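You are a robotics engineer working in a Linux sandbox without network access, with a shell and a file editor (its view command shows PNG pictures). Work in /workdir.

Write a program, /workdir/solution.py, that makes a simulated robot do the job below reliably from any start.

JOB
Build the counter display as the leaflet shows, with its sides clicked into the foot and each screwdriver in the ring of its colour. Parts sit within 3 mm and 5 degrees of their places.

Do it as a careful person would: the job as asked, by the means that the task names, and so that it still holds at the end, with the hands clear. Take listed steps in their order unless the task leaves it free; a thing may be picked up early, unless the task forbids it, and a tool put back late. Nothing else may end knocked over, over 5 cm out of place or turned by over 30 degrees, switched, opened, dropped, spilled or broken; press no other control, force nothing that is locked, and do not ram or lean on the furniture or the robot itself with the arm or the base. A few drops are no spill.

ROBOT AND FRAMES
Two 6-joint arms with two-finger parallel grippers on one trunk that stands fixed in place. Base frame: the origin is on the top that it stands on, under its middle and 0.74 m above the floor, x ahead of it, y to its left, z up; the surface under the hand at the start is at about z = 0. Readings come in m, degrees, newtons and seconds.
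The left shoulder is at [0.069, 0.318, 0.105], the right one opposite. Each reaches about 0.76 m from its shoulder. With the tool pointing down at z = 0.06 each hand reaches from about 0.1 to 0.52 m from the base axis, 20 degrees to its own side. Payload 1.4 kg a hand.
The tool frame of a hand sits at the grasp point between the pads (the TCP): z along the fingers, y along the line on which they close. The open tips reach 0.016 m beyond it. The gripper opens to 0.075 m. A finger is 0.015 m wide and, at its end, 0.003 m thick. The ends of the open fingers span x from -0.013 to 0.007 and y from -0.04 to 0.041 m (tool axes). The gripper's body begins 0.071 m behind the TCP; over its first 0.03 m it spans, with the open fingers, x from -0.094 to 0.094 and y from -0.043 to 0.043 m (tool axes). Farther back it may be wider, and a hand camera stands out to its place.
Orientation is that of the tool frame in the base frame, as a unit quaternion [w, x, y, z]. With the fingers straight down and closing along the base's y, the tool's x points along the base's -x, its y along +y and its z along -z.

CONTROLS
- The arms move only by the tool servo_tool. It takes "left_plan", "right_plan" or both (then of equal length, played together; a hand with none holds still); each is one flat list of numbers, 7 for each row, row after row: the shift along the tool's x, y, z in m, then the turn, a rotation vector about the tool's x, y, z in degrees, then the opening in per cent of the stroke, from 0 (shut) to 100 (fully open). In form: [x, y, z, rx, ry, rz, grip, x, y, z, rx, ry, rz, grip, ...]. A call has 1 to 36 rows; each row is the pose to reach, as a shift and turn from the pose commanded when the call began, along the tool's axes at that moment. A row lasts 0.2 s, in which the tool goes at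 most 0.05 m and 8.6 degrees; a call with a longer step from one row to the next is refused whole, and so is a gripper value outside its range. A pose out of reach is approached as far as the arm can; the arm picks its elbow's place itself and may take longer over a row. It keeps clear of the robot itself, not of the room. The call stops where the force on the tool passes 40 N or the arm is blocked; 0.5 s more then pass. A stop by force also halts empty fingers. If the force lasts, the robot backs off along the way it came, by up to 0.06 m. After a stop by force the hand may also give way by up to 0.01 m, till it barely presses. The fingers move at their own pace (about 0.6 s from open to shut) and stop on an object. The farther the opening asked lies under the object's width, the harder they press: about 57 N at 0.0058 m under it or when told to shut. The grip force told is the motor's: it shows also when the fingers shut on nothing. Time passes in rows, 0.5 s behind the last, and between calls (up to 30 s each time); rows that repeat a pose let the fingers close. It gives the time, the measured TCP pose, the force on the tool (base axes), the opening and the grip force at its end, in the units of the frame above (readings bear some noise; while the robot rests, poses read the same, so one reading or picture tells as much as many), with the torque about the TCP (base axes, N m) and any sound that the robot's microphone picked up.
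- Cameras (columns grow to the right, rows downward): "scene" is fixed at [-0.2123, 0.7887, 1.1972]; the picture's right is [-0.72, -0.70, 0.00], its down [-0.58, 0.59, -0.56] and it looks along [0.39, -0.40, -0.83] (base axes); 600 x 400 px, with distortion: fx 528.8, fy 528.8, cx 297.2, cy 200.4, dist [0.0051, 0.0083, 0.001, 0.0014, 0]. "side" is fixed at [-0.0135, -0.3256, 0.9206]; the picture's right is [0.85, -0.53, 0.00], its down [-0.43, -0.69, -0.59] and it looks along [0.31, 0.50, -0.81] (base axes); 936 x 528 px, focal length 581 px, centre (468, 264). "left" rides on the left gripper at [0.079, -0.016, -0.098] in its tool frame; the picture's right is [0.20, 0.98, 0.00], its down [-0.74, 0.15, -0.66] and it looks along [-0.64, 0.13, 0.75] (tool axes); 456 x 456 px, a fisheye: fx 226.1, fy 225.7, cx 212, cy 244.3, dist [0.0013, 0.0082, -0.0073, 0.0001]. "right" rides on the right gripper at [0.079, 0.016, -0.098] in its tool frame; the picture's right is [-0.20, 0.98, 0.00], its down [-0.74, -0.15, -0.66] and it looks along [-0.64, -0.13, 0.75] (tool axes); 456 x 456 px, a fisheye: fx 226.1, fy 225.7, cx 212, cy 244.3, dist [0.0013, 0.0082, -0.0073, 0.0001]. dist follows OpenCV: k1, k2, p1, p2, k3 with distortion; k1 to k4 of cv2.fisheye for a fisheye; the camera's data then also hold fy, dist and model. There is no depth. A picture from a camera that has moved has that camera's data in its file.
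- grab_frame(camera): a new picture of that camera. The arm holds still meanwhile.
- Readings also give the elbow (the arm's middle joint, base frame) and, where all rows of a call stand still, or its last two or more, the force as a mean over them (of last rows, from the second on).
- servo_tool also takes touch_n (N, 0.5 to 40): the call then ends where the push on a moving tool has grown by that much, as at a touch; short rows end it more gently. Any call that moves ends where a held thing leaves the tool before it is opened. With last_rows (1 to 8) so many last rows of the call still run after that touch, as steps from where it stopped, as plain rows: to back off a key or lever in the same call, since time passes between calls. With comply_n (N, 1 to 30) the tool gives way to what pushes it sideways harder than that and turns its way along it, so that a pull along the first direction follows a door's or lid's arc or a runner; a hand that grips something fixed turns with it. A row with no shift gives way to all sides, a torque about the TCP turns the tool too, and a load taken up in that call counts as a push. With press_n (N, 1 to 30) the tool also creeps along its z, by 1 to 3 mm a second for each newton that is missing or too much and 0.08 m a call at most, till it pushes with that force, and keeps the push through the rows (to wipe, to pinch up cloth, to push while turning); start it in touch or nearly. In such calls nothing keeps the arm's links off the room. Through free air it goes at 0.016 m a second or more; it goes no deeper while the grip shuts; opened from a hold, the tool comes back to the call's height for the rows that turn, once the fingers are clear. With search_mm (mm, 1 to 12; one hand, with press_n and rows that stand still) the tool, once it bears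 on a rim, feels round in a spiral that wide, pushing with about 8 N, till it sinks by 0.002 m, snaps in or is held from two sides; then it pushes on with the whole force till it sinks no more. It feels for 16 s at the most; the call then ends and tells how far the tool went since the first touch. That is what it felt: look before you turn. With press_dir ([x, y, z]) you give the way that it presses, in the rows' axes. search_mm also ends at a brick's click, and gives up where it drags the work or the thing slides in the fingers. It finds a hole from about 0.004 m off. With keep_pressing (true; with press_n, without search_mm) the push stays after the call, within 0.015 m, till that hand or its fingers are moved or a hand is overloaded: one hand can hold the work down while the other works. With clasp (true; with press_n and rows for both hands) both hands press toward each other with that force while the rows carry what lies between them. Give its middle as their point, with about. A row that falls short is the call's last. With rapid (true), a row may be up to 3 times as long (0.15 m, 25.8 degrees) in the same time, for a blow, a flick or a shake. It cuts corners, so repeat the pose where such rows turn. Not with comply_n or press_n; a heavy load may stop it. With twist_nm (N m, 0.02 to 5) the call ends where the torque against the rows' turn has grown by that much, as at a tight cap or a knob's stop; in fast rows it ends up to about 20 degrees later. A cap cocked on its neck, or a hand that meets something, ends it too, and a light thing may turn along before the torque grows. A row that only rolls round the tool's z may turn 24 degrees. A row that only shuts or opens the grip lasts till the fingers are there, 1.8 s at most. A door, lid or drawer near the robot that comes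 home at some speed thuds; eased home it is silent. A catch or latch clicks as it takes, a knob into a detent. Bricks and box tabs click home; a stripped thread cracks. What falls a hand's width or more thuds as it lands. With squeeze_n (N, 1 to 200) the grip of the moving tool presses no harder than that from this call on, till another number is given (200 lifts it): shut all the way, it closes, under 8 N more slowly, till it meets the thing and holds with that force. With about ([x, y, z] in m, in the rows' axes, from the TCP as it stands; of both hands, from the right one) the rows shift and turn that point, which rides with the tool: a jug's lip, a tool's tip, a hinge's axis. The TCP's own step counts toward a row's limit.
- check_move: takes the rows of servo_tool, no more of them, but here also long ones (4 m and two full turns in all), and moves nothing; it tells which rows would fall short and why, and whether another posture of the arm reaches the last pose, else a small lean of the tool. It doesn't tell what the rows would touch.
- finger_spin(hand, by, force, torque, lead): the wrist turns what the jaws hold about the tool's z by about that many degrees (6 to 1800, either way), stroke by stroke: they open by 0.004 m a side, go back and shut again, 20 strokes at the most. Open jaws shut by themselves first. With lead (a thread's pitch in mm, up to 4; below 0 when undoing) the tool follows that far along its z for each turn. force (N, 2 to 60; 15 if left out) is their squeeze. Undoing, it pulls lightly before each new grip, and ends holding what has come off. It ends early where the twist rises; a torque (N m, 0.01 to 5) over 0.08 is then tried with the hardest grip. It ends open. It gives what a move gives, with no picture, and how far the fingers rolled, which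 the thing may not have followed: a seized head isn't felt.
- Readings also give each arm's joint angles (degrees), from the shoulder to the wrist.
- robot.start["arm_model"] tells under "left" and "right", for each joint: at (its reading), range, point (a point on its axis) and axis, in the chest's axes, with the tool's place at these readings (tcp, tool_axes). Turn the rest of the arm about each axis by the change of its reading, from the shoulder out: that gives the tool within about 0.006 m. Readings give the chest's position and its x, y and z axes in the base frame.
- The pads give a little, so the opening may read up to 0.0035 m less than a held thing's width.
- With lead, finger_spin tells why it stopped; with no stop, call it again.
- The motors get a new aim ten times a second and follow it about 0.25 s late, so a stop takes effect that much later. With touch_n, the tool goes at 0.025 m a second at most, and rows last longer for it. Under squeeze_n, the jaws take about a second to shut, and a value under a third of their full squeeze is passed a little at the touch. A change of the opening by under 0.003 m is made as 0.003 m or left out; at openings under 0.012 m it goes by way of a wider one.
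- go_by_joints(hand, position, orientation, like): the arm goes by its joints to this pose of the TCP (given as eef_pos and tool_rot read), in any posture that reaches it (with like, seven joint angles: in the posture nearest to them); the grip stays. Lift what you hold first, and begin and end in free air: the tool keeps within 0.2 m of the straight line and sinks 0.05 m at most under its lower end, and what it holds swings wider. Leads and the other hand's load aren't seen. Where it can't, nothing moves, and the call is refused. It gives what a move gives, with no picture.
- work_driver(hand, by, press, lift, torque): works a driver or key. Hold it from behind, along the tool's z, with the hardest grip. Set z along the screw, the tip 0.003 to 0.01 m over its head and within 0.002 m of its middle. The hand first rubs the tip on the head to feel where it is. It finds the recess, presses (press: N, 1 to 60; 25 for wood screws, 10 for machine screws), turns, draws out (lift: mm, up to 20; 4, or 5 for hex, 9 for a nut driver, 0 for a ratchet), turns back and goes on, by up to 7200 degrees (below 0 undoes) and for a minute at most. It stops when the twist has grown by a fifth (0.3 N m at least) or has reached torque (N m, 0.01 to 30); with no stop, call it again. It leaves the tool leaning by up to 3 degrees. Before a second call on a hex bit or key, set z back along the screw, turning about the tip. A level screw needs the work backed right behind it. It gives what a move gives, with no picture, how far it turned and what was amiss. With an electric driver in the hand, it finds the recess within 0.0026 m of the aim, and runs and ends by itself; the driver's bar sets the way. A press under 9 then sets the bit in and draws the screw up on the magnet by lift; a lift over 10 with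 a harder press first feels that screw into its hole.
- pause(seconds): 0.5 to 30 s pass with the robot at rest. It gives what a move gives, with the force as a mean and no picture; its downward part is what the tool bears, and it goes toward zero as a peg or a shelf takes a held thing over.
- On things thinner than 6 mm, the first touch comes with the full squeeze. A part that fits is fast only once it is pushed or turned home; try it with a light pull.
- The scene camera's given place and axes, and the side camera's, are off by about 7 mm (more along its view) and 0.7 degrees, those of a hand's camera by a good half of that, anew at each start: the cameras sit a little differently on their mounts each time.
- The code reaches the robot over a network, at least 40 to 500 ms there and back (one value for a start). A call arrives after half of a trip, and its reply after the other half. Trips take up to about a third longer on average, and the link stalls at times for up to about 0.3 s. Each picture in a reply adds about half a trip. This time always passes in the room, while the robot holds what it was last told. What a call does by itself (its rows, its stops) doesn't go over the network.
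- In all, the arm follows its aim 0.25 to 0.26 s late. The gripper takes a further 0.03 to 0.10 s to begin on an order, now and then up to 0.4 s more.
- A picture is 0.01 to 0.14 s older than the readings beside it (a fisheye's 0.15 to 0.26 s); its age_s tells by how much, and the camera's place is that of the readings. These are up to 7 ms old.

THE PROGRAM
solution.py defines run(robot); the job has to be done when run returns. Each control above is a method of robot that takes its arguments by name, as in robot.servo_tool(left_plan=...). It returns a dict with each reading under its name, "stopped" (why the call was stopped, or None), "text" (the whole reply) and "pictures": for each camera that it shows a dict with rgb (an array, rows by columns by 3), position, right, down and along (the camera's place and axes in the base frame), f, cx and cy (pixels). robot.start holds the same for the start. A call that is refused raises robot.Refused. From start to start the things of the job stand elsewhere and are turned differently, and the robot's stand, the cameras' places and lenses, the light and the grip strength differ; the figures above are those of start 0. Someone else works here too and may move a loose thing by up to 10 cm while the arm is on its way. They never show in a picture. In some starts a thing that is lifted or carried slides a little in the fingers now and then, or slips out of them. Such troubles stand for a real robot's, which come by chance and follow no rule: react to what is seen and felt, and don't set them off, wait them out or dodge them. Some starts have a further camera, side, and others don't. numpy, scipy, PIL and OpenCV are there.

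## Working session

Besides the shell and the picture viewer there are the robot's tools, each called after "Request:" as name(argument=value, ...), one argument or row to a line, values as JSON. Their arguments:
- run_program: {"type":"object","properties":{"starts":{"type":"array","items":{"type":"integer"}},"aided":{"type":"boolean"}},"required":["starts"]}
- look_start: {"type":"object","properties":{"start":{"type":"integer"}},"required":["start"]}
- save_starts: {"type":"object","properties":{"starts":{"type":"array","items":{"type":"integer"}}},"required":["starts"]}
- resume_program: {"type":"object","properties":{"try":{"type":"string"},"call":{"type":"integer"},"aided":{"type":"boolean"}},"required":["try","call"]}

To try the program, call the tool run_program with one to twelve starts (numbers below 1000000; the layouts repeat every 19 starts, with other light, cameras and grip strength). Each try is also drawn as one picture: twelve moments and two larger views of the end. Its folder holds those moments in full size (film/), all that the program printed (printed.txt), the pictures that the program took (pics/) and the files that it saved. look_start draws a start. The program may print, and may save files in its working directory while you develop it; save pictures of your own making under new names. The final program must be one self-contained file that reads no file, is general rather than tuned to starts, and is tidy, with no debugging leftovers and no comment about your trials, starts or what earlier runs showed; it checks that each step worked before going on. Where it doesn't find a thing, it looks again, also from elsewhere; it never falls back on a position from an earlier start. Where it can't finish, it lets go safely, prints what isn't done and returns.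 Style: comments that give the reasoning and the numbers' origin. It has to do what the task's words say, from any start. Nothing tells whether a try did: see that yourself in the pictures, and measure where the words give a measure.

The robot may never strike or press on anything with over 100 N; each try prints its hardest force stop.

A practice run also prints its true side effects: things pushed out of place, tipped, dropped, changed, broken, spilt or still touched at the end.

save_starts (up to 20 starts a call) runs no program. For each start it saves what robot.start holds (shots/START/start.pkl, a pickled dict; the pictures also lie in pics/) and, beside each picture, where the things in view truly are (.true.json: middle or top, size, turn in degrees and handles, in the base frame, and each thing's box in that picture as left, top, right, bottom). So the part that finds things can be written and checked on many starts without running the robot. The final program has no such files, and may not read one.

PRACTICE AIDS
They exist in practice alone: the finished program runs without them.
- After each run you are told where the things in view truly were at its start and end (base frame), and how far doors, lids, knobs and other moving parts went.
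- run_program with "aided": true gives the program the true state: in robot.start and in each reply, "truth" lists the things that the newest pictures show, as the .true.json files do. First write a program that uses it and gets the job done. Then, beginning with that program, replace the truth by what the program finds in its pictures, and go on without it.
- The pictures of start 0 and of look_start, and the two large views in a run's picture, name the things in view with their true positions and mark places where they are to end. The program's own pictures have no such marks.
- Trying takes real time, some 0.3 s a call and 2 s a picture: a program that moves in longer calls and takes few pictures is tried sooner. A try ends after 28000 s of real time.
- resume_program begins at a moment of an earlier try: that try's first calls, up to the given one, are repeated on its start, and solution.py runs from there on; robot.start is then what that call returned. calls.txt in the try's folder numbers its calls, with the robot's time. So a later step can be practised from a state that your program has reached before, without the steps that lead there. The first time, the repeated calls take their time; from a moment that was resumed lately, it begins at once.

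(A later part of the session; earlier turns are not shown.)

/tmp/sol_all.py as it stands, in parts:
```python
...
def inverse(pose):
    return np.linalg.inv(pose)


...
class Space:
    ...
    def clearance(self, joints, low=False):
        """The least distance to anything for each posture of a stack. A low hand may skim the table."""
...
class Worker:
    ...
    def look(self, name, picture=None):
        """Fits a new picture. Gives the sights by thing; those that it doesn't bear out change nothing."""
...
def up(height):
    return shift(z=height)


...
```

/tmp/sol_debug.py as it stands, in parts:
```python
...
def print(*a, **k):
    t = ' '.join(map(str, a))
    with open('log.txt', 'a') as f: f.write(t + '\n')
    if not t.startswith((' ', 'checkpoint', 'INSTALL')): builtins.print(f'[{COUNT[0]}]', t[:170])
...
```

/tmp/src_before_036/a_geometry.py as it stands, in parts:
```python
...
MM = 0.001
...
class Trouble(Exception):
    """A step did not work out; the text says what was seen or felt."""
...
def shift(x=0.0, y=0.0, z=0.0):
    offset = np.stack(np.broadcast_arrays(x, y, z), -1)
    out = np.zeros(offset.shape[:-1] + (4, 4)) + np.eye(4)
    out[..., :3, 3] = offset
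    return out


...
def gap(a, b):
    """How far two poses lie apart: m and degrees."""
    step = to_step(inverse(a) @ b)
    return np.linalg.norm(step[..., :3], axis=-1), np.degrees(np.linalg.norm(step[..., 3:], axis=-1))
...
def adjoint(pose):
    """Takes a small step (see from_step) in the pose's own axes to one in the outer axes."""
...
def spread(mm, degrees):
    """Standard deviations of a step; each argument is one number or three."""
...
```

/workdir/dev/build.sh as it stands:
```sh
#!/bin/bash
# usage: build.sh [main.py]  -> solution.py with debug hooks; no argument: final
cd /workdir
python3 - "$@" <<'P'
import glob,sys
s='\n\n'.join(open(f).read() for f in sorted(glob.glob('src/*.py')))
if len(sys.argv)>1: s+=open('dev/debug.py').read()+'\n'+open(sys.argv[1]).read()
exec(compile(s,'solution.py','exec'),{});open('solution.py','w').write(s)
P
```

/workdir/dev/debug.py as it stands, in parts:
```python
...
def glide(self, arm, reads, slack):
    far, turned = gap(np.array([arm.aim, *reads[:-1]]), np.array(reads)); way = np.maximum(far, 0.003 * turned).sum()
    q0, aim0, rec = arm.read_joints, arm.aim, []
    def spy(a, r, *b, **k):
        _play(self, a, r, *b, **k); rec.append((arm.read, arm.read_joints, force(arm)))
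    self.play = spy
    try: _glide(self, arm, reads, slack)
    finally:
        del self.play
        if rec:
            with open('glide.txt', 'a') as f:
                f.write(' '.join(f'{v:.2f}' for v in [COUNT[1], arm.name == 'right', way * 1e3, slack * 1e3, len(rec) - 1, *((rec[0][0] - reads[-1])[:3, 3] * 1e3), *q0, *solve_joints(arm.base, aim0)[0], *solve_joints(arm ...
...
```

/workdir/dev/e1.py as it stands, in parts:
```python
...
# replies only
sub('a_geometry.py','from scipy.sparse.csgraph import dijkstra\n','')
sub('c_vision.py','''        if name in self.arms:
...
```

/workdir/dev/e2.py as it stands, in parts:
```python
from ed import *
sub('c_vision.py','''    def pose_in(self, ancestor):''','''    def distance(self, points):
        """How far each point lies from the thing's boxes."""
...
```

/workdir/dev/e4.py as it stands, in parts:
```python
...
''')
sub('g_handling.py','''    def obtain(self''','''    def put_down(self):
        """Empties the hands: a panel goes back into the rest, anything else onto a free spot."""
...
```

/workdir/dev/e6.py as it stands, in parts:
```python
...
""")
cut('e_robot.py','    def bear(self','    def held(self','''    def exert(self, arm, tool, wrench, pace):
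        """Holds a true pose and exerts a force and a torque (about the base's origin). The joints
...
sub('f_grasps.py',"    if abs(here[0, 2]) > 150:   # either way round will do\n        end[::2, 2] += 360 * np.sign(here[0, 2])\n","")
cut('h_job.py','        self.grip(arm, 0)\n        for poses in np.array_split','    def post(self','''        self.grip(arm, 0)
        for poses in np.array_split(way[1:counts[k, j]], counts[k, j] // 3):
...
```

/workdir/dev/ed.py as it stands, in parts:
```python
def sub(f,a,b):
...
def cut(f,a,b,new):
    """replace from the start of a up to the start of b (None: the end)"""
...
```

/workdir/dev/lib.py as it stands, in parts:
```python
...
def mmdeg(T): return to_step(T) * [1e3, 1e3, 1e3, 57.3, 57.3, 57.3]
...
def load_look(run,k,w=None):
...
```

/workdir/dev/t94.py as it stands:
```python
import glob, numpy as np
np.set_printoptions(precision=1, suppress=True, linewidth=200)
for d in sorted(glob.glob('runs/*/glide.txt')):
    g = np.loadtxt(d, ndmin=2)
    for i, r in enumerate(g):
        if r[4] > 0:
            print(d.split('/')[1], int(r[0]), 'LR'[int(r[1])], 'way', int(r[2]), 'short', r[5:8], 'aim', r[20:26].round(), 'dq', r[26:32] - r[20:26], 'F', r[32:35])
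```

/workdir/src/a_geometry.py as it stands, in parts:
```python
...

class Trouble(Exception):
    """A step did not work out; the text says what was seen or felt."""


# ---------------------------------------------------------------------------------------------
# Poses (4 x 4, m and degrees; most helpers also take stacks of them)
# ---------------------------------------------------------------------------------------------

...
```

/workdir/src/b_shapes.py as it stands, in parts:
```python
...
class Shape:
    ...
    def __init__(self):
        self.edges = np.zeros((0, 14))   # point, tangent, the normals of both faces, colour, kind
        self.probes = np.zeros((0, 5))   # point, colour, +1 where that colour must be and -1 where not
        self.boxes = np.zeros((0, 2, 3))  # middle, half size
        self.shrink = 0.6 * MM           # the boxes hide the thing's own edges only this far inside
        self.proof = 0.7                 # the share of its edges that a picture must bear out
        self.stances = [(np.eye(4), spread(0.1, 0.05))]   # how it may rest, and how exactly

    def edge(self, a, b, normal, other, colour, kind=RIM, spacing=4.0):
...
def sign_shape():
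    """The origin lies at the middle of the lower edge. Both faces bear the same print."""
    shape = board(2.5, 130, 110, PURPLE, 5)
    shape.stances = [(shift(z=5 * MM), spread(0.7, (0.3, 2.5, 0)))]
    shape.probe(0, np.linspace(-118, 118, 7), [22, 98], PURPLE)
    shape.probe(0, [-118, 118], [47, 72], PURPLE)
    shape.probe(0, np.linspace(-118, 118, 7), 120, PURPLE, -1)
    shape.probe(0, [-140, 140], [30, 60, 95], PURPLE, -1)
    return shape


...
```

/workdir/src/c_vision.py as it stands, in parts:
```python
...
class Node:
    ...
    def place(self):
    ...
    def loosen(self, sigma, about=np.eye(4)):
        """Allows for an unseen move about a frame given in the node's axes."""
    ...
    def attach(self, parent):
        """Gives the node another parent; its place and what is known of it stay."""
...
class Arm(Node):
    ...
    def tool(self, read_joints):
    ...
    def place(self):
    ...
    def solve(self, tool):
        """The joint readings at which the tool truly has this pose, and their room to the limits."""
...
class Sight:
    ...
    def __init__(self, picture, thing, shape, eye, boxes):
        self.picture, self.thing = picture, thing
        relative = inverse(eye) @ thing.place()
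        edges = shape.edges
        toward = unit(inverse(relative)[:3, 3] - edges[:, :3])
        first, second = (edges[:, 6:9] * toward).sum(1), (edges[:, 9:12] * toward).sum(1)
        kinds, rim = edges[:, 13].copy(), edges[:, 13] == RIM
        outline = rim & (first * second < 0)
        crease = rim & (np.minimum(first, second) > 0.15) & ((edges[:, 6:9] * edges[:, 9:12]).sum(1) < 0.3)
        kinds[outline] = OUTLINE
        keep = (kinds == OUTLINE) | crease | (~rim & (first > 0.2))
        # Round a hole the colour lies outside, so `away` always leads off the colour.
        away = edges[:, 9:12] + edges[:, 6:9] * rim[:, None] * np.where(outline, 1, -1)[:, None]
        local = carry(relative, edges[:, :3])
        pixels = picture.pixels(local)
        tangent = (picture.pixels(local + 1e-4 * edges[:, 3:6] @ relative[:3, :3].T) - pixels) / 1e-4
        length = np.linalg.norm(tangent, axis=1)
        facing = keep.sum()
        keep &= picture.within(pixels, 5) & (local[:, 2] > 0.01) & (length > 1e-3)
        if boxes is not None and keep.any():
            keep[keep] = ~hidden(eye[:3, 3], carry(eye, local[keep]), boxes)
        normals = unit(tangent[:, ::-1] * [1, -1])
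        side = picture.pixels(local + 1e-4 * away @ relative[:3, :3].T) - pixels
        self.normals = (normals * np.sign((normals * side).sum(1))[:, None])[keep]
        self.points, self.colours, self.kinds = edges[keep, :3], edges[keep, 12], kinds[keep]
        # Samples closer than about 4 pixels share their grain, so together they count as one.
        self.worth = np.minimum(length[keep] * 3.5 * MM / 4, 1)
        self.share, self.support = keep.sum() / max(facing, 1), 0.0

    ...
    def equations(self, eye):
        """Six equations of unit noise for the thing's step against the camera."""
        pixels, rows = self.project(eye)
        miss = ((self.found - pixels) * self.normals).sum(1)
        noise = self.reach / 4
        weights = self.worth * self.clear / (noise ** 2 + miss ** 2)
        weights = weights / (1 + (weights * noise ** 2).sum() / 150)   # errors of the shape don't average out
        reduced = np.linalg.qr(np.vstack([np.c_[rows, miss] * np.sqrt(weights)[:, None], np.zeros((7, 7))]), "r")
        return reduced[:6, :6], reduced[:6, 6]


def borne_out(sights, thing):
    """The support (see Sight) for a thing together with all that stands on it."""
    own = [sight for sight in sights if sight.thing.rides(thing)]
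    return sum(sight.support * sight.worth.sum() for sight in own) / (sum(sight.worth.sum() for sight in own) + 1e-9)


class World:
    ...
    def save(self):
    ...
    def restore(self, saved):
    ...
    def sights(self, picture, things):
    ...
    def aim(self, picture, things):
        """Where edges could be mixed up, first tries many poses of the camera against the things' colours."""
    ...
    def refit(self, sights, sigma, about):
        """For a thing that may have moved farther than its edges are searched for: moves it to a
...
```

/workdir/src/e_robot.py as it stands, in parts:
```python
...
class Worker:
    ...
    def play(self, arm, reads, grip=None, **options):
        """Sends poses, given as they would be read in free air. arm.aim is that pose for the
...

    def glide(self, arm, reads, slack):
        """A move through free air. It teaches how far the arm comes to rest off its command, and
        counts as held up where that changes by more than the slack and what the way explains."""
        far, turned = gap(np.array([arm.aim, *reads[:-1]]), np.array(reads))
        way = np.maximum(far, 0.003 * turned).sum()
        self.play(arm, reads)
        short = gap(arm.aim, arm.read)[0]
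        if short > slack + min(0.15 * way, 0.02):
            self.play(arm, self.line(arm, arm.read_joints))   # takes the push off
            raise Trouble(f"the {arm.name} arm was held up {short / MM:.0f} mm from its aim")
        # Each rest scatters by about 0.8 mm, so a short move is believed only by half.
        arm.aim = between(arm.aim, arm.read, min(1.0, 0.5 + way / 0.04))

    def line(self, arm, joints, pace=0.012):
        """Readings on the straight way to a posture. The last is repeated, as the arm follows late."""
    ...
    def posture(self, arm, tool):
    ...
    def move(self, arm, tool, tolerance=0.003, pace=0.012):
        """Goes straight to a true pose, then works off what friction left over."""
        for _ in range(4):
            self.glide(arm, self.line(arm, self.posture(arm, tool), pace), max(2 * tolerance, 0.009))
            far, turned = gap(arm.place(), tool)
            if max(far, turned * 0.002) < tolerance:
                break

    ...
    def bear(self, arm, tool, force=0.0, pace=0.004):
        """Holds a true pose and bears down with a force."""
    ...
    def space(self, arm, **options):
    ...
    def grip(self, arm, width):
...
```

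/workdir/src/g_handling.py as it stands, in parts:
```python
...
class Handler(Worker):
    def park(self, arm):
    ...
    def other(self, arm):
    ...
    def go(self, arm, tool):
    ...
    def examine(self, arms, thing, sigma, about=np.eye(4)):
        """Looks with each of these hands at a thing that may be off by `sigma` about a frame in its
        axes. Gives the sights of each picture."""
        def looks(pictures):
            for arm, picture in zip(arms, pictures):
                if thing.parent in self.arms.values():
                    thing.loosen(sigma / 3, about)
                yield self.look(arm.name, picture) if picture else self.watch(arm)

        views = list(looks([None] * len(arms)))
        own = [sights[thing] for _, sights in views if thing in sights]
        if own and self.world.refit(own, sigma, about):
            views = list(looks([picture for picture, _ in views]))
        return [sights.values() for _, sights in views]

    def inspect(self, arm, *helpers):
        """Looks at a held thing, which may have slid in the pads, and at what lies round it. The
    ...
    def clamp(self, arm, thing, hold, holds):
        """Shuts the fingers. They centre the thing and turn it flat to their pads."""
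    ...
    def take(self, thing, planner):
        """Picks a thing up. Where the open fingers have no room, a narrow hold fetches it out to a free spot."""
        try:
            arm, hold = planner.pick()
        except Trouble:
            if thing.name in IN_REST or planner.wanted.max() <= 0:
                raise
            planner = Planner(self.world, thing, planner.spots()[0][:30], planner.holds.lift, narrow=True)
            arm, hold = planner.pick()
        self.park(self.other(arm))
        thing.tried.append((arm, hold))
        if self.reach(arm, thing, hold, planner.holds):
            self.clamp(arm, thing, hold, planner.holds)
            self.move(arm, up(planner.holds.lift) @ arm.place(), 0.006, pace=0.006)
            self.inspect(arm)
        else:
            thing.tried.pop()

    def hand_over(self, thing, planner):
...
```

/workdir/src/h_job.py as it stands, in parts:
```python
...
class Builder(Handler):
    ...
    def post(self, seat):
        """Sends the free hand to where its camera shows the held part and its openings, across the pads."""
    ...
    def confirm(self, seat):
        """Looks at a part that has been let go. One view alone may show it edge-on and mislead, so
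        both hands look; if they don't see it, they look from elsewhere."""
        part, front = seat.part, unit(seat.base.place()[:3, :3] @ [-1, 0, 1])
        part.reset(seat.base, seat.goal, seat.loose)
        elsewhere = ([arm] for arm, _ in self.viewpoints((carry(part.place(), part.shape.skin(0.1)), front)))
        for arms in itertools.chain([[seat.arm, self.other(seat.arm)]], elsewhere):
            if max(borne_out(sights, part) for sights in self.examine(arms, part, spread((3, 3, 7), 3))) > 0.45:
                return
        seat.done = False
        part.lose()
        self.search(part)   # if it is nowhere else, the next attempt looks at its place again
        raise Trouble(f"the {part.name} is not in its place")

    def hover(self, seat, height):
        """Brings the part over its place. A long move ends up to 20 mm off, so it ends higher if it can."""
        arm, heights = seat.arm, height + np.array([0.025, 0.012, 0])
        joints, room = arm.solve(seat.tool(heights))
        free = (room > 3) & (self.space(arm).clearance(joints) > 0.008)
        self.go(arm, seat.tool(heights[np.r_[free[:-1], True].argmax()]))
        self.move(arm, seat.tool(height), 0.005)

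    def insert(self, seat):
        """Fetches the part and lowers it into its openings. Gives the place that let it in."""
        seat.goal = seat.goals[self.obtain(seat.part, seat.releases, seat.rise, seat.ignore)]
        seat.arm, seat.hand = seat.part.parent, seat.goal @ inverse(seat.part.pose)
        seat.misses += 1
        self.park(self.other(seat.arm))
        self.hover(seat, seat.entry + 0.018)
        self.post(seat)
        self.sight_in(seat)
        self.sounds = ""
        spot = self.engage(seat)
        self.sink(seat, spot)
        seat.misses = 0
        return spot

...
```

```bash
cd /workdir; cp -r src /tmp/src_1215; python3 - <<'E'
exec(open('dev/ed.py').read())
sub('a_geometry.py','''class Trouble(Exception):
    """A step did not work out; the text says what was seen or felt."""
''','''class Trouble(Exception):
    """A step did not work out; the text says what was seen or felt."""


class HeldUp(Trouble):
    """Something kept the arm from its aim."""
''')
sub('b_shapes.py','''        self.stances = [(np.eye(4), spread(0.1, 0.05))]   # how it may rest, and how exactly
''','''        self.flat = False                # a plain thin board, with its faces toward x
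        self.stances = [(np.eye(4), spread(0.1, 0.05))]   # how it may rest, and how exactly
''')
sub('b_shapes.py','''    shape.stances = [(shift(z=5 * MM), spread(0.7, (0.3, 2.5, 0)))]
''','''    shape.flat, shape.stances = True, [(shift(z=5 * MM), spread(0.7, (0.3, 2.5, 0)))]
''')
sub('c_vision.py','''        first, second = (edges[:, 6:9] * toward).sum(1), (edges[:, 9:12] * toward).sum(1)
''','''        self.edge_on = shape.flat and np.abs(toward[:, 0]).mean() < 0.25
        first, second = (edges[:, 6:9] * toward).sum(1), (edges[:, 9:12] * toward).sum(1)
''')
sub('c_vision.py','''        reduced = np.linalg.qr(np.vstack([np.c_[rows, miss] * np.sqrt(weights)[:, None], np.zeros((7, 7))]), "r")
        return reduced[:6, :6], reduced[:6, 6]
''','''        # Edge-on, a board's edges lie so close that they get mixed up. That feigns a move within its
        # plane, so three more unknowns take up such a move (of some 30 mm and 20 degrees) and are dropped.
        feigned = rows @ (adjoint(self.thing.place()) * spread(30, 20))[:, 1:4] * self.edge_on
        system = np.c_[feigned, rows, miss] * np.sqrt(weights)[:, None]
        reduced = np.linalg.qr(np.vstack([system, np.diag([1, 1, 1] + [0] * 7)]), "r")
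        return reduced[3:9, 3:9], reduced[3:9, 9]
''')
sub('g_handling.py','''        own = [sights[thing] for _, sights in views if thing in sights]
''','''        own = [sights[thing] for _, sights in views if thing in sights and not sights[thing].edge_on]
''')
sub('g_handling.py','''        if self.reach(arm, thing, hold, planner.holds):
            self.clamp(arm, thing, hold, planner.holds)
            self.move(arm, up(planner.holds.lift) @ arm.place(), 0.006, pace=0.006)
            self.inspect(arm)
        else:
            thing.tried.pop()
''','''        if not self.reach(arm, thing, hold, planner.holds):
            thing.tried.pop()
            return
        support = thing.parent
        self.clamp(arm, thing, hold, planner.holds)
        start = arm.place()
        try:
            self.move(arm, up(planner.holds.lift) @ start, 0.006, pace=0.006)
        except HeldUp:   # it is wedged or hooked, and to pull on would drag along what it stands in
            self.bear(arm, start)
            thing.attach(support)
            self.grip(arm, planner.holds.opening)
            self.move(arm, start @ shift(z=-planner.holds.back), 0.005, pace=0.008)
            raise
        self.inspect(arm)
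''')
sub('e_robot.py','''    def glide(self, arm, reads, slack):
        """A move through free air. It teaches how far the arm comes to rest off its command, and
        counts as held up where that changes by more than the slack and what the way explains."""
        far, turned = gap(np.array([arm.aim, *reads[:-1]]), np.array(reads))
        way = np.maximum(far, 0.003 * turned).sum()
        self.play(arm, reads)
        short = gap(arm.aim, arm.read)[0]
        if short > slack + min(0.15 * way, 0.02):
            self.play(arm, self.line(arm, arm.read_joints))   # takes the push off
            raise Trouble(f"the {arm.name} arm was held up {short / MM:.0f} mm from its aim")
''','''    def glide(self, arm, reads, slack, onward=False):
        """A move through free air. It teaches how far the arm comes to rest off its command, and
        counts as held up where that changes by more than the slack and what friction explains. That
        grows with the way and the reach, unless the move only goes onward with the last one."""
        far, turned = gap(np.array([arm.aim, *reads[:-1]]), np.array(reads))
        way = np.maximum(far, 0.003 * turned).sum()
        self.play(arm, reads)
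        short, reach = gap(arm.aim, arm.read)[0], np.linalg.norm((arm.read - arm.base)[:2, 3])
        if short > slack + (0 if onward else min(0.6 * reach * way, 0.02)):
            self.play(arm, self.line(arm, arm.read_joints))   # takes the push off
            arm.aim = arm.read
            raise HeldUp(f"the {arm.name} arm was held up {short / MM:.0f} mm from its aim")
''')
sub('e_robot.py','''        for _ in range(4):
            self.glide(arm, self.line(arm, self.posture(arm, tool), pace), max(2 * tolerance, 0.009))
''','''        for k in range(4):
            self.glide(arm, self.line(arm, self.posture(arm, tool), pace), max(2 * tolerance, 0.009), onward=k > 0)
''')
sub('h_job.py','''    def hover(self, seat, height):
        """Brings the part over its place. A long move ends up to 20 mm off, so it ends higher if it can."""
        arm, heights = seat.arm, height + np.array([0.025, 0.012, 0])
        joints, room = arm.solve(seat.tool(heights))
        free = (room > 3) & (self.space(arm).clearance(joints) > 0.008)
        self.go(arm, seat.tool(heights[np.r_[free[:-1], True].argmax()]))
        self.move(arm, seat.tool(height), 0.005)
''','''    def hover(self, seat):
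        """Brings the part over its place, well up if the arm can: a long move ends up to 20 mm off,
        and the part may have slid in the pads on the way."""
        arm, heights = seat.arm, seat.entry + np.array([0.043, 0.03, 0.018])
        joints, room = arm.solve(seat.tool(heights))
        free = (room > 3) & (self.space(arm).clearance(joints) > 0.008)
        self.go(arm, seat.tool(heights[np.r_[free[:-1], True].argmax()]))
''')
sub('h_job.py','''        self.park(self.other(seat.arm))
        self.hover(seat, seat.entry + 0.018)
''','''        if seat.misses > 1:   # it may sit in the pads otherwise than the hand's own camera made out
            self.post(seat)
            self.inspect(seat.arm, self.other(seat.arm))
        self.park(self.other(seat.arm))
        self.hover(seat)
''')
E
sed -i 's/^def glide(self, arm, reads, slack):/def glide(self, arm, reads, slack, onward=False):/; s/try: _glide(self, arm, reads, slack)/try: _glide(self, arm, reads, slack, onward)/' dev/debug.py
grep -n "def spread" -A4 src/a_geometry.py; grep -n "def adjoint" -A10 src/a_geometry.py; python3 dev/t96.py
```

```text
84:def spread(mm, degrees):
85-    """Standard deviations of a step; each argument is one number or three."""
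86-    return np.r_[np.broadcast_to(mm, 3) * MM, np.radians(np.broadcast_to(degrees, 3))]
87-
88-
76:def adjoint(pose):
77-    """Takes a small step (see from_step) in the pose's own axes to one in the outer axes."""
78-    out = np.zeros((6, 6))
79-    out[:3, :3] = out[3:, 3:] = pose[:3, :3]
80-    out[:3, 3:] = np.cross(pose[:3, 3], pose[:3, :3].T).T
81-    return out
82-
83-
84-def spread(mm, degrees):
85-    """Standard deviations of a step; each argument is one number or three."""
86-    return np.r_[np.broadcast_to(mm, 3) * MM, np.radians(np.broadcast_to(degrees, 3))]
051_start100 79 prior [ 51.   0. 162.]
    [('right', np.float64(0.82), np.float64(-0.0)), ('left', np.float64(0.98), np.float64(-0.5))]
    [('left', np.float64(0.98), np.float64(-0.7)), ('right', np.float64(0.76), np.float64(-0.5))]
    [('left', np.float64(0.98), np.float64(-0.7))]
046_start95 94 prior [ 51.   0. 162.]
    [('right', np.float64(0.16), np.float64(0.0)), ('left', np.float64(0.99), np.float64(-0.4))]
    [('left', np.float64(0.99), np.float64(-0.4)), ('right', np.float64(0.4), np.float64(-0.4))]
    [('left', np.float64(0.99), np.float64(-0.4))]
051_start109 103 prior [ 51.   0. 162.]
    [('right', np.float64(0.16), np.float64(0.0)), ('left', np.float64(0.98), np.float64(-0.3))]
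    [('left', np.float64(0.98), np.float64(-0.4)), ('right', np.float64(0.23), np.float64(-0.4))]
    [('left', np.float64(0.98), np.float64(-0.4))]
051_start109 122 prior [ 51.   0. 162.]
    [('right', np.float64(0.59), np.float64(-0.0)), ('left', np.float64(0.95), np.float64(-0.2))]
    [('left', np.float64(0.93), np.float64(-0.2)), ('right', np.float64(0.52), np.float64(-0.2))]
    [('left', np.float64(0.93), np.float64(-0.2))]
051_start110 95 prior [ 51.   0. 162.]
    [('right', np.float64(0.6), np.float64(0.0)), ('left', np.float64(0.86), np.float64(-0.3))]
    [('left', np.float64(0.79), np.float64(-0.3)), ('right', np.float64(0.29), np.float64(-0.3))]
    [('left', np.float64(0.79), np.float64(-0.3))]
051_start110 109 prior [ 51.  -0. 162.]
    [('right', np.float64(0.77), np.float64(-0.0)), ('left', np.float64(0.95), np.float64(-0.2))]
    [('left', np.float64(0.91), np.float64(-0.2)), ('right', np.float64(0.7), np.float64(-0.2))]
    [('left', np.float64(0.91), np.float64(-0.2))]
046_start95 110 prior [ 51.  -0. 162.]
    [('right', np.float64(0.76), np.float64(0.0)), ('left', np.float64(0.91), np.float64(-3.4))]
    [('left', np.float64(0.92), np.float64(-3.4)), ('right', np.float64(0.56), np.float64(-3.4))]
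    [('left', np.float64(0.92), np.float64(-3.4))]
```

```bash
cd /workdir; python3 - <<'E'
exec(open('dev/ed.py').read())
cut('c_vision.py',"        # Edge-on, a board's edges lie so close","\n\ndef borne_out",'''        reduced = np.linalg.qr(np.vstack([np.c_[rows, miss] * np.sqrt(weights)[:, None], np.zeros((7, 7))]), "r")
        return reduced[:6, :6], reduced[:6, 6]
''')
sub('c_vision.py','''        self.edge_on = shape.flat and np.abs(toward[:, 0]).mean() < 0.25
''','''        # Edge-on, a board's edges lie so close that they get mixed up, which feigns a move within its plane.
        self.edge_on = shape.flat and np.abs(toward[:, 0]).mean() < 0.25
''')
sub('g_handling.py','''                if thing.parent in self.arms.values():
                    thing.loosen(sigma / 3, about)
''','''                if thing.parent in self.arms.values() and not (thing.shape.flat and thing.parent is arm):
                    thing.loosen(sigma / 3, about)
''')
sub('h_job.py','''        """Looks at a part that has been let go. One view alone may show it edge-on and mislead, so
        both hands look; if they don't see it, they look from elsewhere."""
''','''        """Looks at a part that has been let go, with both hands unless its own sees it edge-on. If
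        they don't see it, they look from elsewhere."""
''')
sub('h_job.py','''        for arms in itertools.chain([[seat.arm, self.other(seat.arm)]], elsewhere):
''','''        for arms in itertools.chain([[seat.arm] * (not part.shape.flat) + [self.other(seat.arm)]], elsewhere):
''')
E
sed -n '/def equations/,/^def borne/p' src/c_vision.py
cat > dev/t98.py <<'E'
exec(open('/workdir/dev/lib.py').read())
# would the helper-only refit free a locked-in sign?
def off(w):
    return mmdeg(inverse(w.things['foot'].place()) @ w.things['sign'].place()).round(1)[:3]
for run,k in (('051_start100',79),('046_start95',94),('051_start109',103),('051_start109',122),('051_start110',95)):
    w,name,p1=load_look(run,k)
    saved=w.world.save()
    _,n2,p2=load_look(run,k+1,w); w.world.restore(saved)
    w.look(name,p1); s=w.look(n2,p2)[1][w.things['sign']]
    a=off(w); r=w.world.refit([s],spread((3,3,7),3),np.eye(4)); print(run,a,s.edge_on,r,off(w))
E
python3 dev/t98.py
```

```text
    def equations(self, eye):
        """Six equations of unit noise for the thing's step against the camera."""
        pixels, rows = self.project(eye)
        miss = ((self.found - pixels) * self.normals).sum(1)
        noise = self.reach / 4
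        weights = self.worth * self.clear / (noise ** 2 + miss ** 2)
        weights = weights / (1 + (weights * noise ** 2).sum() / 150)   # errors of the shape don't average out
        reduced = np.linalg.qr(np.vstack([np.c_[rows, miss] * np.sqrt(weights)[:, None], np.zeros((7, 7))]), "r")
        return reduced[:6, :6], reduced[:6, 6]


def borne_out(sights, thing):
051_start100 [ 51.    3.3 161.2] False False [ 51.    3.3 161.2]
046_start95 [ 51.1   3.2 161.9] False False [ 51.1   3.2 161.9]
051_start109 [ 51.3   3.2 161.8] False False [ 51.3   3.2 161.8]
051_start109 [ 51.    3.7 161.6] False False [ 51.    3.7 161.6]
051_start110 [ 51.1   4.  161.4] False False [ 51.1   4.  161.4]
```

```bash
cd /workdir; dev/build.sh dev/x0.py
```

```text
(no output)
```

Request:
run_program(
  starts=[103],
)

```text
start 103: the program ran to its end; ended at 1282 s after 510 calls; force stops 0; side effects: none; picture: runs/054_start103/film.png
truly, at the start (base frame, m): display foot middle [0.324, 0.364, 0.013], turned -83.0 degrees; display sign middle [0.317, 0.031, 0.06], turned 9.0 degrees; green stubby screwdriver middle [0.227, 0.57, 0.013], turned -10.0 degrees; orange stubby screwdriver middle [0.234, 0.697, 0.013], turned 5.0 degrees; two-hole rail middle [0.092, 0.485, 0.007], turned -66.0 degrees; red screwdriver middle [0.387, 0.621, 0.013], turned 98.0 degrees; blue screwdriver middle [0.373, 0.704, 0.013], turned 93.0 degrees; yellow screwdriver middle [0.386, 0.554, 0.013], turned 95.0 degrees; three-hole rail middle [0.46, 0.356, 0.007], turned -84.0 degrees; stepped display side middle [0.256, 0.163, 0.101], turned -81.0 degrees; stepped display side middle [0.266, 0.094, 0.101], turned -81.0 degrees; clear model cover middle [0.425,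 -0.17, 0.012], turned -90.0 degrees; wide bronze bush middle [0.27, -0.25, 0.005], turned -90.0 degrees; ratchet model base middle [0.325, -0.42, 0.037], turned -90.0 degrees; display leaflet middle [0.611, 0.328, 0.133], turned -92.0 degrees; toothed ratchet wheel middle [0.275, -0.16, 0.025], turned -90.0 degrees
truly, at the end (base frame, m): display foot middle [0.331, 0.372, 0.013], turned -78.0 degrees; display sign middle [0.38, 0.383, 0.216], turned 102.0 degrees; green stubby screwdriver middle [0.285, 0.401, 0.098], turned -110.0 degrees; orange stubby screwdriver middle [0.3, 0.327, 0.098], turned -47.0 degrees; two-hole rail middle [0.294, 0.364, 0.081], turned -78.0 degrees; red screwdriver middle [0.329, 0.446, 0.136], turned -108.0 degrees; blue screwdriver middle [0.345, 0.374, 0.136], turned -116.0 degrees; yellow screwdriver middle [0.359, 0.303, 0.136], turned -150.0 degrees; three-hole rail middle [0.343, 0.374, 0.129], turned -78.0 degrees; stepped display side middle [0.309, 0.48, 0.102], turned -78.0 degrees; stepped display side middle [0.354, 0.264, 0.102], turned -78.0 degrees; ratchet model base middle [0.325, -0.42, 0.037], turned -90.0 degrees; green model pawl middle [0.317, -0.623, 0.011], turned -82.0 degrees; wide bronze bush middle [0.27, -0.25, 0.005], turned -90.0 degrees; red model pawl middle [0.323, -0.733, 0.011], turned -98.0 degrees; toothed ratchet wheel middle [0.275, -0.16, 0.025], turned -90.0 degrees
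truly, parts that move: brown mailer right inner wall turns from 90 (shut) to 0 (open) degrees: -0 at the start, -0 to -0 on the way, -0 at the end
[42] install: the left arm was held up 18 mm from its aim
[171] The display is built.
```

```bash
cd /workdir; grep -v "^  look\|checkpoint\|found" runs/054_start103/log.txt | sed -n '/INSTALL second/,/DONE sign/p' | cut -c1-130; python3 dev/t94.py | grep 054
```

```text
INSTALL second side t 194.1 call 72
 PICK second side left at [ 3.  0. 88.] z [ 0.5   0.   -0.87] x [-0.87  0.   -0.5 ]
   clamp w 0.0084 [-0.  0. -1.  0. -0.  0.]
     in hand w 0.0084 [-0.7  0.2 -3.3  0.3 -0.4  0.1]
     in hand w 0.0084 [-1.2  0.2 -2.2 -0.2 -0.1  0.3]
     seen [-2.5  0.5 60.4] rot [ 0.5  1.3 -0. ]
     in hand w 0.0084 [-0.7  0.1 -1.8  0.1 -0.1  0.1]
     seen [-0.2 -0.3 24.7] rot [-0.2  0.4  0.1]
     bear (0,) [-0.3 -0.5 14.6] rot [-0.1 -0.1 -0. ] F [ 0.1 -1.   1. ]
     in hand w 0.0084 [-0.8  0.1 -2.2 -0.2 -0.1  0.4]
     seen [ 0.2  0.6 15.2] rot [ 0.4 -0.2 -0.1]
     bear (1.2,) [-0.1  0.7  1.5] rot [ 0.2 -0.1  0. ] F [-0.2 -0.9  1. ]
     bear (5,) [-1.4 -0.7  0.5] rot [-0.2  0.1 -0. ] F [-0.3  0.5  4.9]
     bear (10,) [-2.7 -0.7 -0.1] rot [-0.2  0.2 -0.2] F [ 0.1  0.8 10.4]
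   call 104 None snap F [-1.4, 0.5, 14.0] w 0.0084
     bear (15,) [-4.9 -1.2 -2.6] rot [-0.3  0.7 -0.4] F [-1.4  0.5 14. ]
     bear (0,) [0.  0.2 0.6] rot [-0.  -0.  -0.2] F [ 0.7 -2.  -0.8]
     confirm [-0.1 -0.2  0.4] rot [ 0.2 -0.1 -0.2]
 DONE second side [0. 0. 0.] rot [-0.  0.  0.]
INSTALL three-hole rail t 285.8 call 109
 PICK three-hole rail left at [ 0. 75. 20.] z [-0.    0.5  -0.87] x [-0.    0.87  0.5 ]
   clamp w 0.0395 [-0.9  0.  -0.4 -0.  -0.1 -0. ]
     in hand w 0.0395 [-1.2  0.3 -0.4  0.2  0.8 -0.2]
     in hand w 0.0395 [-1.6  0.1 -0.4 -0.1  0.5 -0.3]
     seen [ -2.9 -21.5  49.3   7.4 -23.   25.5] rot [-6.2 -1.8 -2.6]
install: the left arm was held up 18 mm from its aim
INSTALL three-hole rail t 356.6 call 134
 FOOT MOVED
     in hand w 0.0395 [-0.6  0.2  0.7  0.5 -0.2 -0.2]
     in hand w 0.0395 [-1.2  0.3  0.   0.8 -0.2  0.3]
     seen [-2.3  4.2 35.7 -3.   4.2 37.3] rot [0.4 0.7 0.2]
     in hand w 0.0395 [-1.1  0.3  0.   0.9 -0.1  0.4]
     seen [ 0.6  0.6 18.2  0.7  0.6 19.3] rot [ 0.3  0.4 -0. ]
     bear (0,) [-0.2  0.2 12.  -0.3  0.2 12.8] rot [ 0.2 -0.4  0. ] F [ 1.1 -0.6 -0.1]
     in hand w 0.0395 [-1.3  0.3 -0.3  1.1 -0.1  0.5]
     seen [-0.5 -0.4 13.  -0.5 -0.4 13.2] rot [ 0.1 -0.1  0. ]
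     bear (4,) [-0.8 -1.1  8.1 -1.3 -1.1  4.5] rot [-0.9  0.3  0.1] F [-1.7  2.2 -0.1]
     in hand w 0.0395 [-1.   0.3 -0.3  1.  -0.   0.3]
     seen [-0.1 -0.2  8.1 -1.  -0.2  5.3] rot [-0.7  0.   0.3]
     bear (1.2,) [ 0.   0.1  2.7 -0.7  0.1  1.9] rot [-0.2 -0.2  0.2] F [0.  1.2 0.3]
     confirm [-0.5 -0.3  1.  -0.4 -0.3  1.6] rot [ 0.1  0.7 -0. ]
 DONE three-hole rail [-0.  0.  0. -0.  0.  0.] rot [ 0. -0.  0.]
INSTALL two-hole rail t 417.1 call 163
 PICK two-hole rail left at [  0. -15.  23.] z [-0.   -0.09 -1.  ] x [-0.   -1.    0.09]
   clamp w 0.0391 [-0.4  0.  -0.6  0.  -0.1  0. ]
     in hand w 0.0391 [-0.5  0.1 -0.6  0.2  0.  -0. ]
     in hand w 0.0391 [-0.3  0.1 -1.4 -0.1 -0.1 -0.1]
     seen [-1.2  1.1 32.6 -1.   1.1 33. ] rot [ 0.1 -7.2 -0. ]
     in hand w 0.0391 [-0.6 -0.1 -1.1 -1.  -0.2 -0.2]
     seen [-0.7  0.2 20.  -0.2  0.2 21.4] rot [ 0.4 -7.1 -0.2]
     bear (0,) [ 0.2 -0.2  9.6  0.3 -0.2 10.7] rot [ 0.3 -8.  -0. ] F [ 0.6  0.6 -0.1]
     in hand w 0.0391 [-0.6 -0.1 -0.7 -1.  -0.1 -0.3]
     seen [ 0.5 -0.3  9.7  0.4 -0.3 10.2] rot [ 0.1 -7.9  0. ]
     bear (0.0,) [ 0.6 -0.5  9.7  0.5 -0.5 10.2] rot [ 0.1 -7.9  0. ] F [ 0.2  0.6 -1.3]
     bear () [ 0. -0.  0.  0. -0.  0.] rot [-0. -0. -0.] F [0.1 0.3 0.9]
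     confirm [-0.6 -0.1  0.9 -0.5 -0.1 -0.7] rot [-0.4  0.4 -0. ]
 DONE two-hole rail [-0. -0.  0. -0. -0.  0.] rot [-0.  0. -0.]
INSTALL sign t 504.1 call 198
 PICK sign left at [  0. -10.  98.] z [ 0.   -0.34 -0.94] x [-0.    0.94 -0.34]
   clamp w 0.0042 [-0.5  0.  -0.7  0.   0.4  0. ]
     in hand w 0.0042 [-0.5  0.4 -0.8  0.2  0.5 -0.2]
 MEET [ -9. -29. 119.  25.  18. -69.] at [  0. 110.  58.] z [ 0.   -0.98  0.17] x [ 0.   -0.17 -0.98]
     in hand w 0.0042 [-0.5  0.6 -0.6 -0.1  0.2  0.1]
     in hand w 0.0042 [ 0.7  0.5 -1.1 -0.8 -0.3 -0.2]
   clamp w 0.0042 [ 0.3  0.  -0.   0.  -0.1 -0. ]
     in hand w 0.0042 [-1.   0.1 -0.4 -0.1  0.1  0.4]
     in hand w 0.0042 [-1.   0.   0.1  0.3 -0.1 -0.8]
     seen [ 1.6  2.6 67.4  0.7  2.7 70.6] rot [ 0.8 -0.3 -0.3]
     in hand w 0.0042 [-0.5 -0.2 -0.4  0.  -0.2 -1.2]
     seen [-0.  -0.4 38.   0.6 -0.4 38.4] rot [0.1 0.3 0.2]
     bear (0,) [-0.3 -0.2 38.7  0.2 -0.2 36.5] rot [-0.6  0.6  0.1] F [ 0.1 -0.2  0.5]
     bear () [ 0.3 -0.5 42.4  0.4 -0.5 41. ] rot [-0.4  0.2  0. ] F [-2.1 -1.9 -2. ]
     in hand w 0.0042 [-0.6 -0.1 -0.8 -0.1 -0.4 -1.4]
     seen [ 1.  -0.6 38.5  1.1 -0.6 39.3] rot [0.2 0.1 0. ]
     bear (0,) [ 1.9 -0.4 27.4  0.7 -0.4 27.1] rot [-0.1  0.2 -0.3] F [ 2.4  1.3 -0.1]
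     in hand w 0.0042 [-0.2 -0.2 -0.8  0.1 -0.4 -1.1]
     seen [ 2.6 -0.6 27.3  1.1 -0.6 26.7] rot [-0.2 -0.1 -0.4]
     bear (np.float64(0.0),) [ 2.5 -0.1 13.6  1.6 -0.1 14. ] rot [ 0.1 -0.4 -0.2] F [1.4 1.  0. ]
     bear (1.2,) [ 1.3  0.1 -2.2  1.3  0.1 -1.4] rot [ 0.2 -0.5 -0. ] F [-0.1  0.4  1.9]
     in hand w 0.0042 [-0.5 -0.4  0.2  0.1 -0.3 -1.1]
     seen [ 1.2  0.4 -1.6  1.   0.4 -0.9] rot [ 0.2 -0.4 -0. ]
     confirm [ 0.1  0.5 -0.5  0.4  0.5 -0.5] rot [0.  1.4 0.1]
 DONE sign [0.  0.5 0.  0.  0.5 0. ] rot [-0. -0.  0.]
054_start103 131 L way 23 short [-7.2 14.7  7.6] aim [  5.  -2. 107.  71. -31.  89.] dq [ 1.8  0.2 -0.3  0.5 -3.3 -1. ] F [ 0.1  0.9 -0.6]
```

```bash
cd /workdir; awk '$1>=118 && $1<=140' runs/054_start103/glide.txt | awk '{printf "%d %d way %.0f short %s %s %s aim", $1,$2,$3,$6,$7,$8; for(i=21;i<=26;i++) printf " %.1f",$i; printf " read"; for(i=27;i<=32;i++) printf " %.1f",$i; print " F",$33,$34,$35}'; sed -n '/INSTALL three/,/FOOT MOVED/p' runs/054_start103/log.txt | cut -c1-170; python3 dev/tl.py 054_start103 1 3 40 41 42 43 44 46
```

```text
118 0 way 26 short 0.87 -0.07 1.10 aim 1.4 31.5 97.6 47.7 -30.6 87.0 read 1.3 31.4 97.6 47.5 -30.7 87.2 F 0.10 0.00 1.50
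120 0 way 2 short 0.05 1.01 0.26 aim 1.4 31.5 97.7 47.5 -30.4 87.0 read 1.5 31.4 98.0 47.1 -30.6 87.5 F 0.40 0.10 1.70
122 0 way 25 short -0.96 0.17 -9.99 aim 1.5 29.5 94.9 52.3 -30.6 87.3 read 1.5 30.6 95.6 51.2 -30.4 87.5 F 1.00 -0.80 -2.40
123 0 way 10 short 0.11 -0.37 1.26 aim 1.4 29.5 94.8 52.3 -30.6 87.3 read 1.4 29.2 95.1 52.1 -30.6 87.4 F 1.10 -0.90 -1.20
125 0 way 320 short 9.00 -17.24 -3.47 aim 4.5 -3.0 104.5 73.5 -29.9 89.4 read 3.2 -3.6 103.7 73.2 -24.7 90.7 F 0.70 -4.90 -0.10
127 1 way 925 short 0.44 -0.96 -0.53 aim 68.9 20.3 104.8 -13.4 5.3 57.5 read 68.9 20.2 105.0 -13.3 5.3 57.5 F 0.20 -1.00 -0.40
131 0 way 24 short -7.22 14.66 7.59 aim 4.7 -2.1 106.9 71.3 -30.8 89.1 read 6.5 -1.9 106.7 71.8 -34.1 88.1 F 0.10 0.90 -0.60
133 0 way 25 short -1.14 -1.38 -1.28 aim 8.2 -1.6 100.6 78.4 -38.3 87.1 read 8.0 -1.7 100.9 78.6 -38.4 86.8 F -5.20 0.20 -5.40
135 1 way 96 short 0.52 2.69 -5.47 aim 68.3 12.9 84.7 28.9 7.8 67.8 read 68.3 13.8 84.5 28.7 7.7 67.7 F -0.10 -0.30 -1.50
139 1 way 819 short -1.59 -3.21 -1.06 aim -45.0 -35.0 105.0 55.0 0.0 0.0 read -46.9 -34.6 104.9 55.1 -1.9 -0.4 F 1.60 -0.20 0.70
140 0 way 41 short -2.87 2.98 3.30 aim 5.8 0.2 101.8 75.1 -31.0 85.9 read 6.2 -0.2 101.8 75.5 -31.6 86.1 F 3.30 0.80 2.10
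INSTALL three-hole rail t 285.8 call 109
 PICK three-hole rail left at [ 0. 75. 20.] z [-0.    0.5  -0.87] x [-0.    0.87  0.5 ]
  look 37 left c115 t310 [ 1.7  1.7  0.3 -0.1  0.4  0. ] foot:0.91/112 leaflet:0.69/35 first:0.98/49 three:0.98/200 yellow:0.81/80 red:0.66/59
  look 38 left c117 t314 [ 0.4  1.   0.5 -0.  -0.2  0.2] foot:0.97/75 leaflet:0.73/25 first:1.00/42 three:0.98/166 yellow:0.82/93 red:0.92/34
  look 39 left c119 t317 [ 0.4  0.8 -0.7  0.2 -0.1  0.1] foot:0.87/67 leaflet:0.70/23 first:0.97/36 three:1.00/130 yellow:0.84/87 red:0.89/18
   clamp w 0.0395 [-0.9  0.  -0.4 -0.  -0.1 -0. ]
  look 40 left c124 t325 [ 1.  -1.1  0.8 -0.1 -0.1 -0.2] foot:0.90/80 leaflet:0.81/26 first:0.98/45 three:1.00/107 yellow:0.83/101 red:0.89/63
     in hand w 0.0395 [-1.2  0.3 -0.4  0.2  0.8 -0.2]
checkpoint three_above call 127 time 345.5
  look 41 left c128 t346 [-0.4  1.2  1.3 -0.7  0.4  0.4] foot:0.57/45 leaflet:0.49/29 first:0.92/91 three:0.97/103 two:0.97/132 yellow:0.88/79 blue:0.75/66 red:0.95/72 or
  look 42 right c129 t346 [ 0.1 -0.9 -0.3 -0.3 -0.2 -0.3] foot:0.61/135 rest:0.90/32 leaflet:0.70/34 sign:1.00/11 first:0.91/99 second:0.93/123 three:0.97/80 yellow:0.46/
     in hand w 0.0395 [-1.6  0.1 -0.4 -0.1  0.5 -0.3]
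     seen [ -2.9 -21.5  49.3   7.4 -23.   25.5] rot [-6.2 -1.8 -2.6]
install: the left arm was held up 18 mm from its aim
INSTALL three-hole rail t 356.6 call 134
checkpoint three_above call 135 time 360.0
  look 43 left c136 t360 [-0.7  1.  -0.3  0.2  0.4 -0.2] first:0.17/26 foot:0.46/7 leaflet:1.00/20 three:0.91/107 two:0.94/171 yellow:0.93/38 blue:0.89/58 red:0.94/50 ora
  look 44 right c137 t360 [-0.9 -1.8 -0.9  0.1  0.2 -0. ] foot:0.33/122 second:0.26/141 yellow:0.29/9 first:0.41/91 rest:0.99/34 leaflet:0.63/34 sign:0.83/27 three:0.88/1
     found foot 1.43 [330. 377.  -0.]
 FOOT MOVED
```

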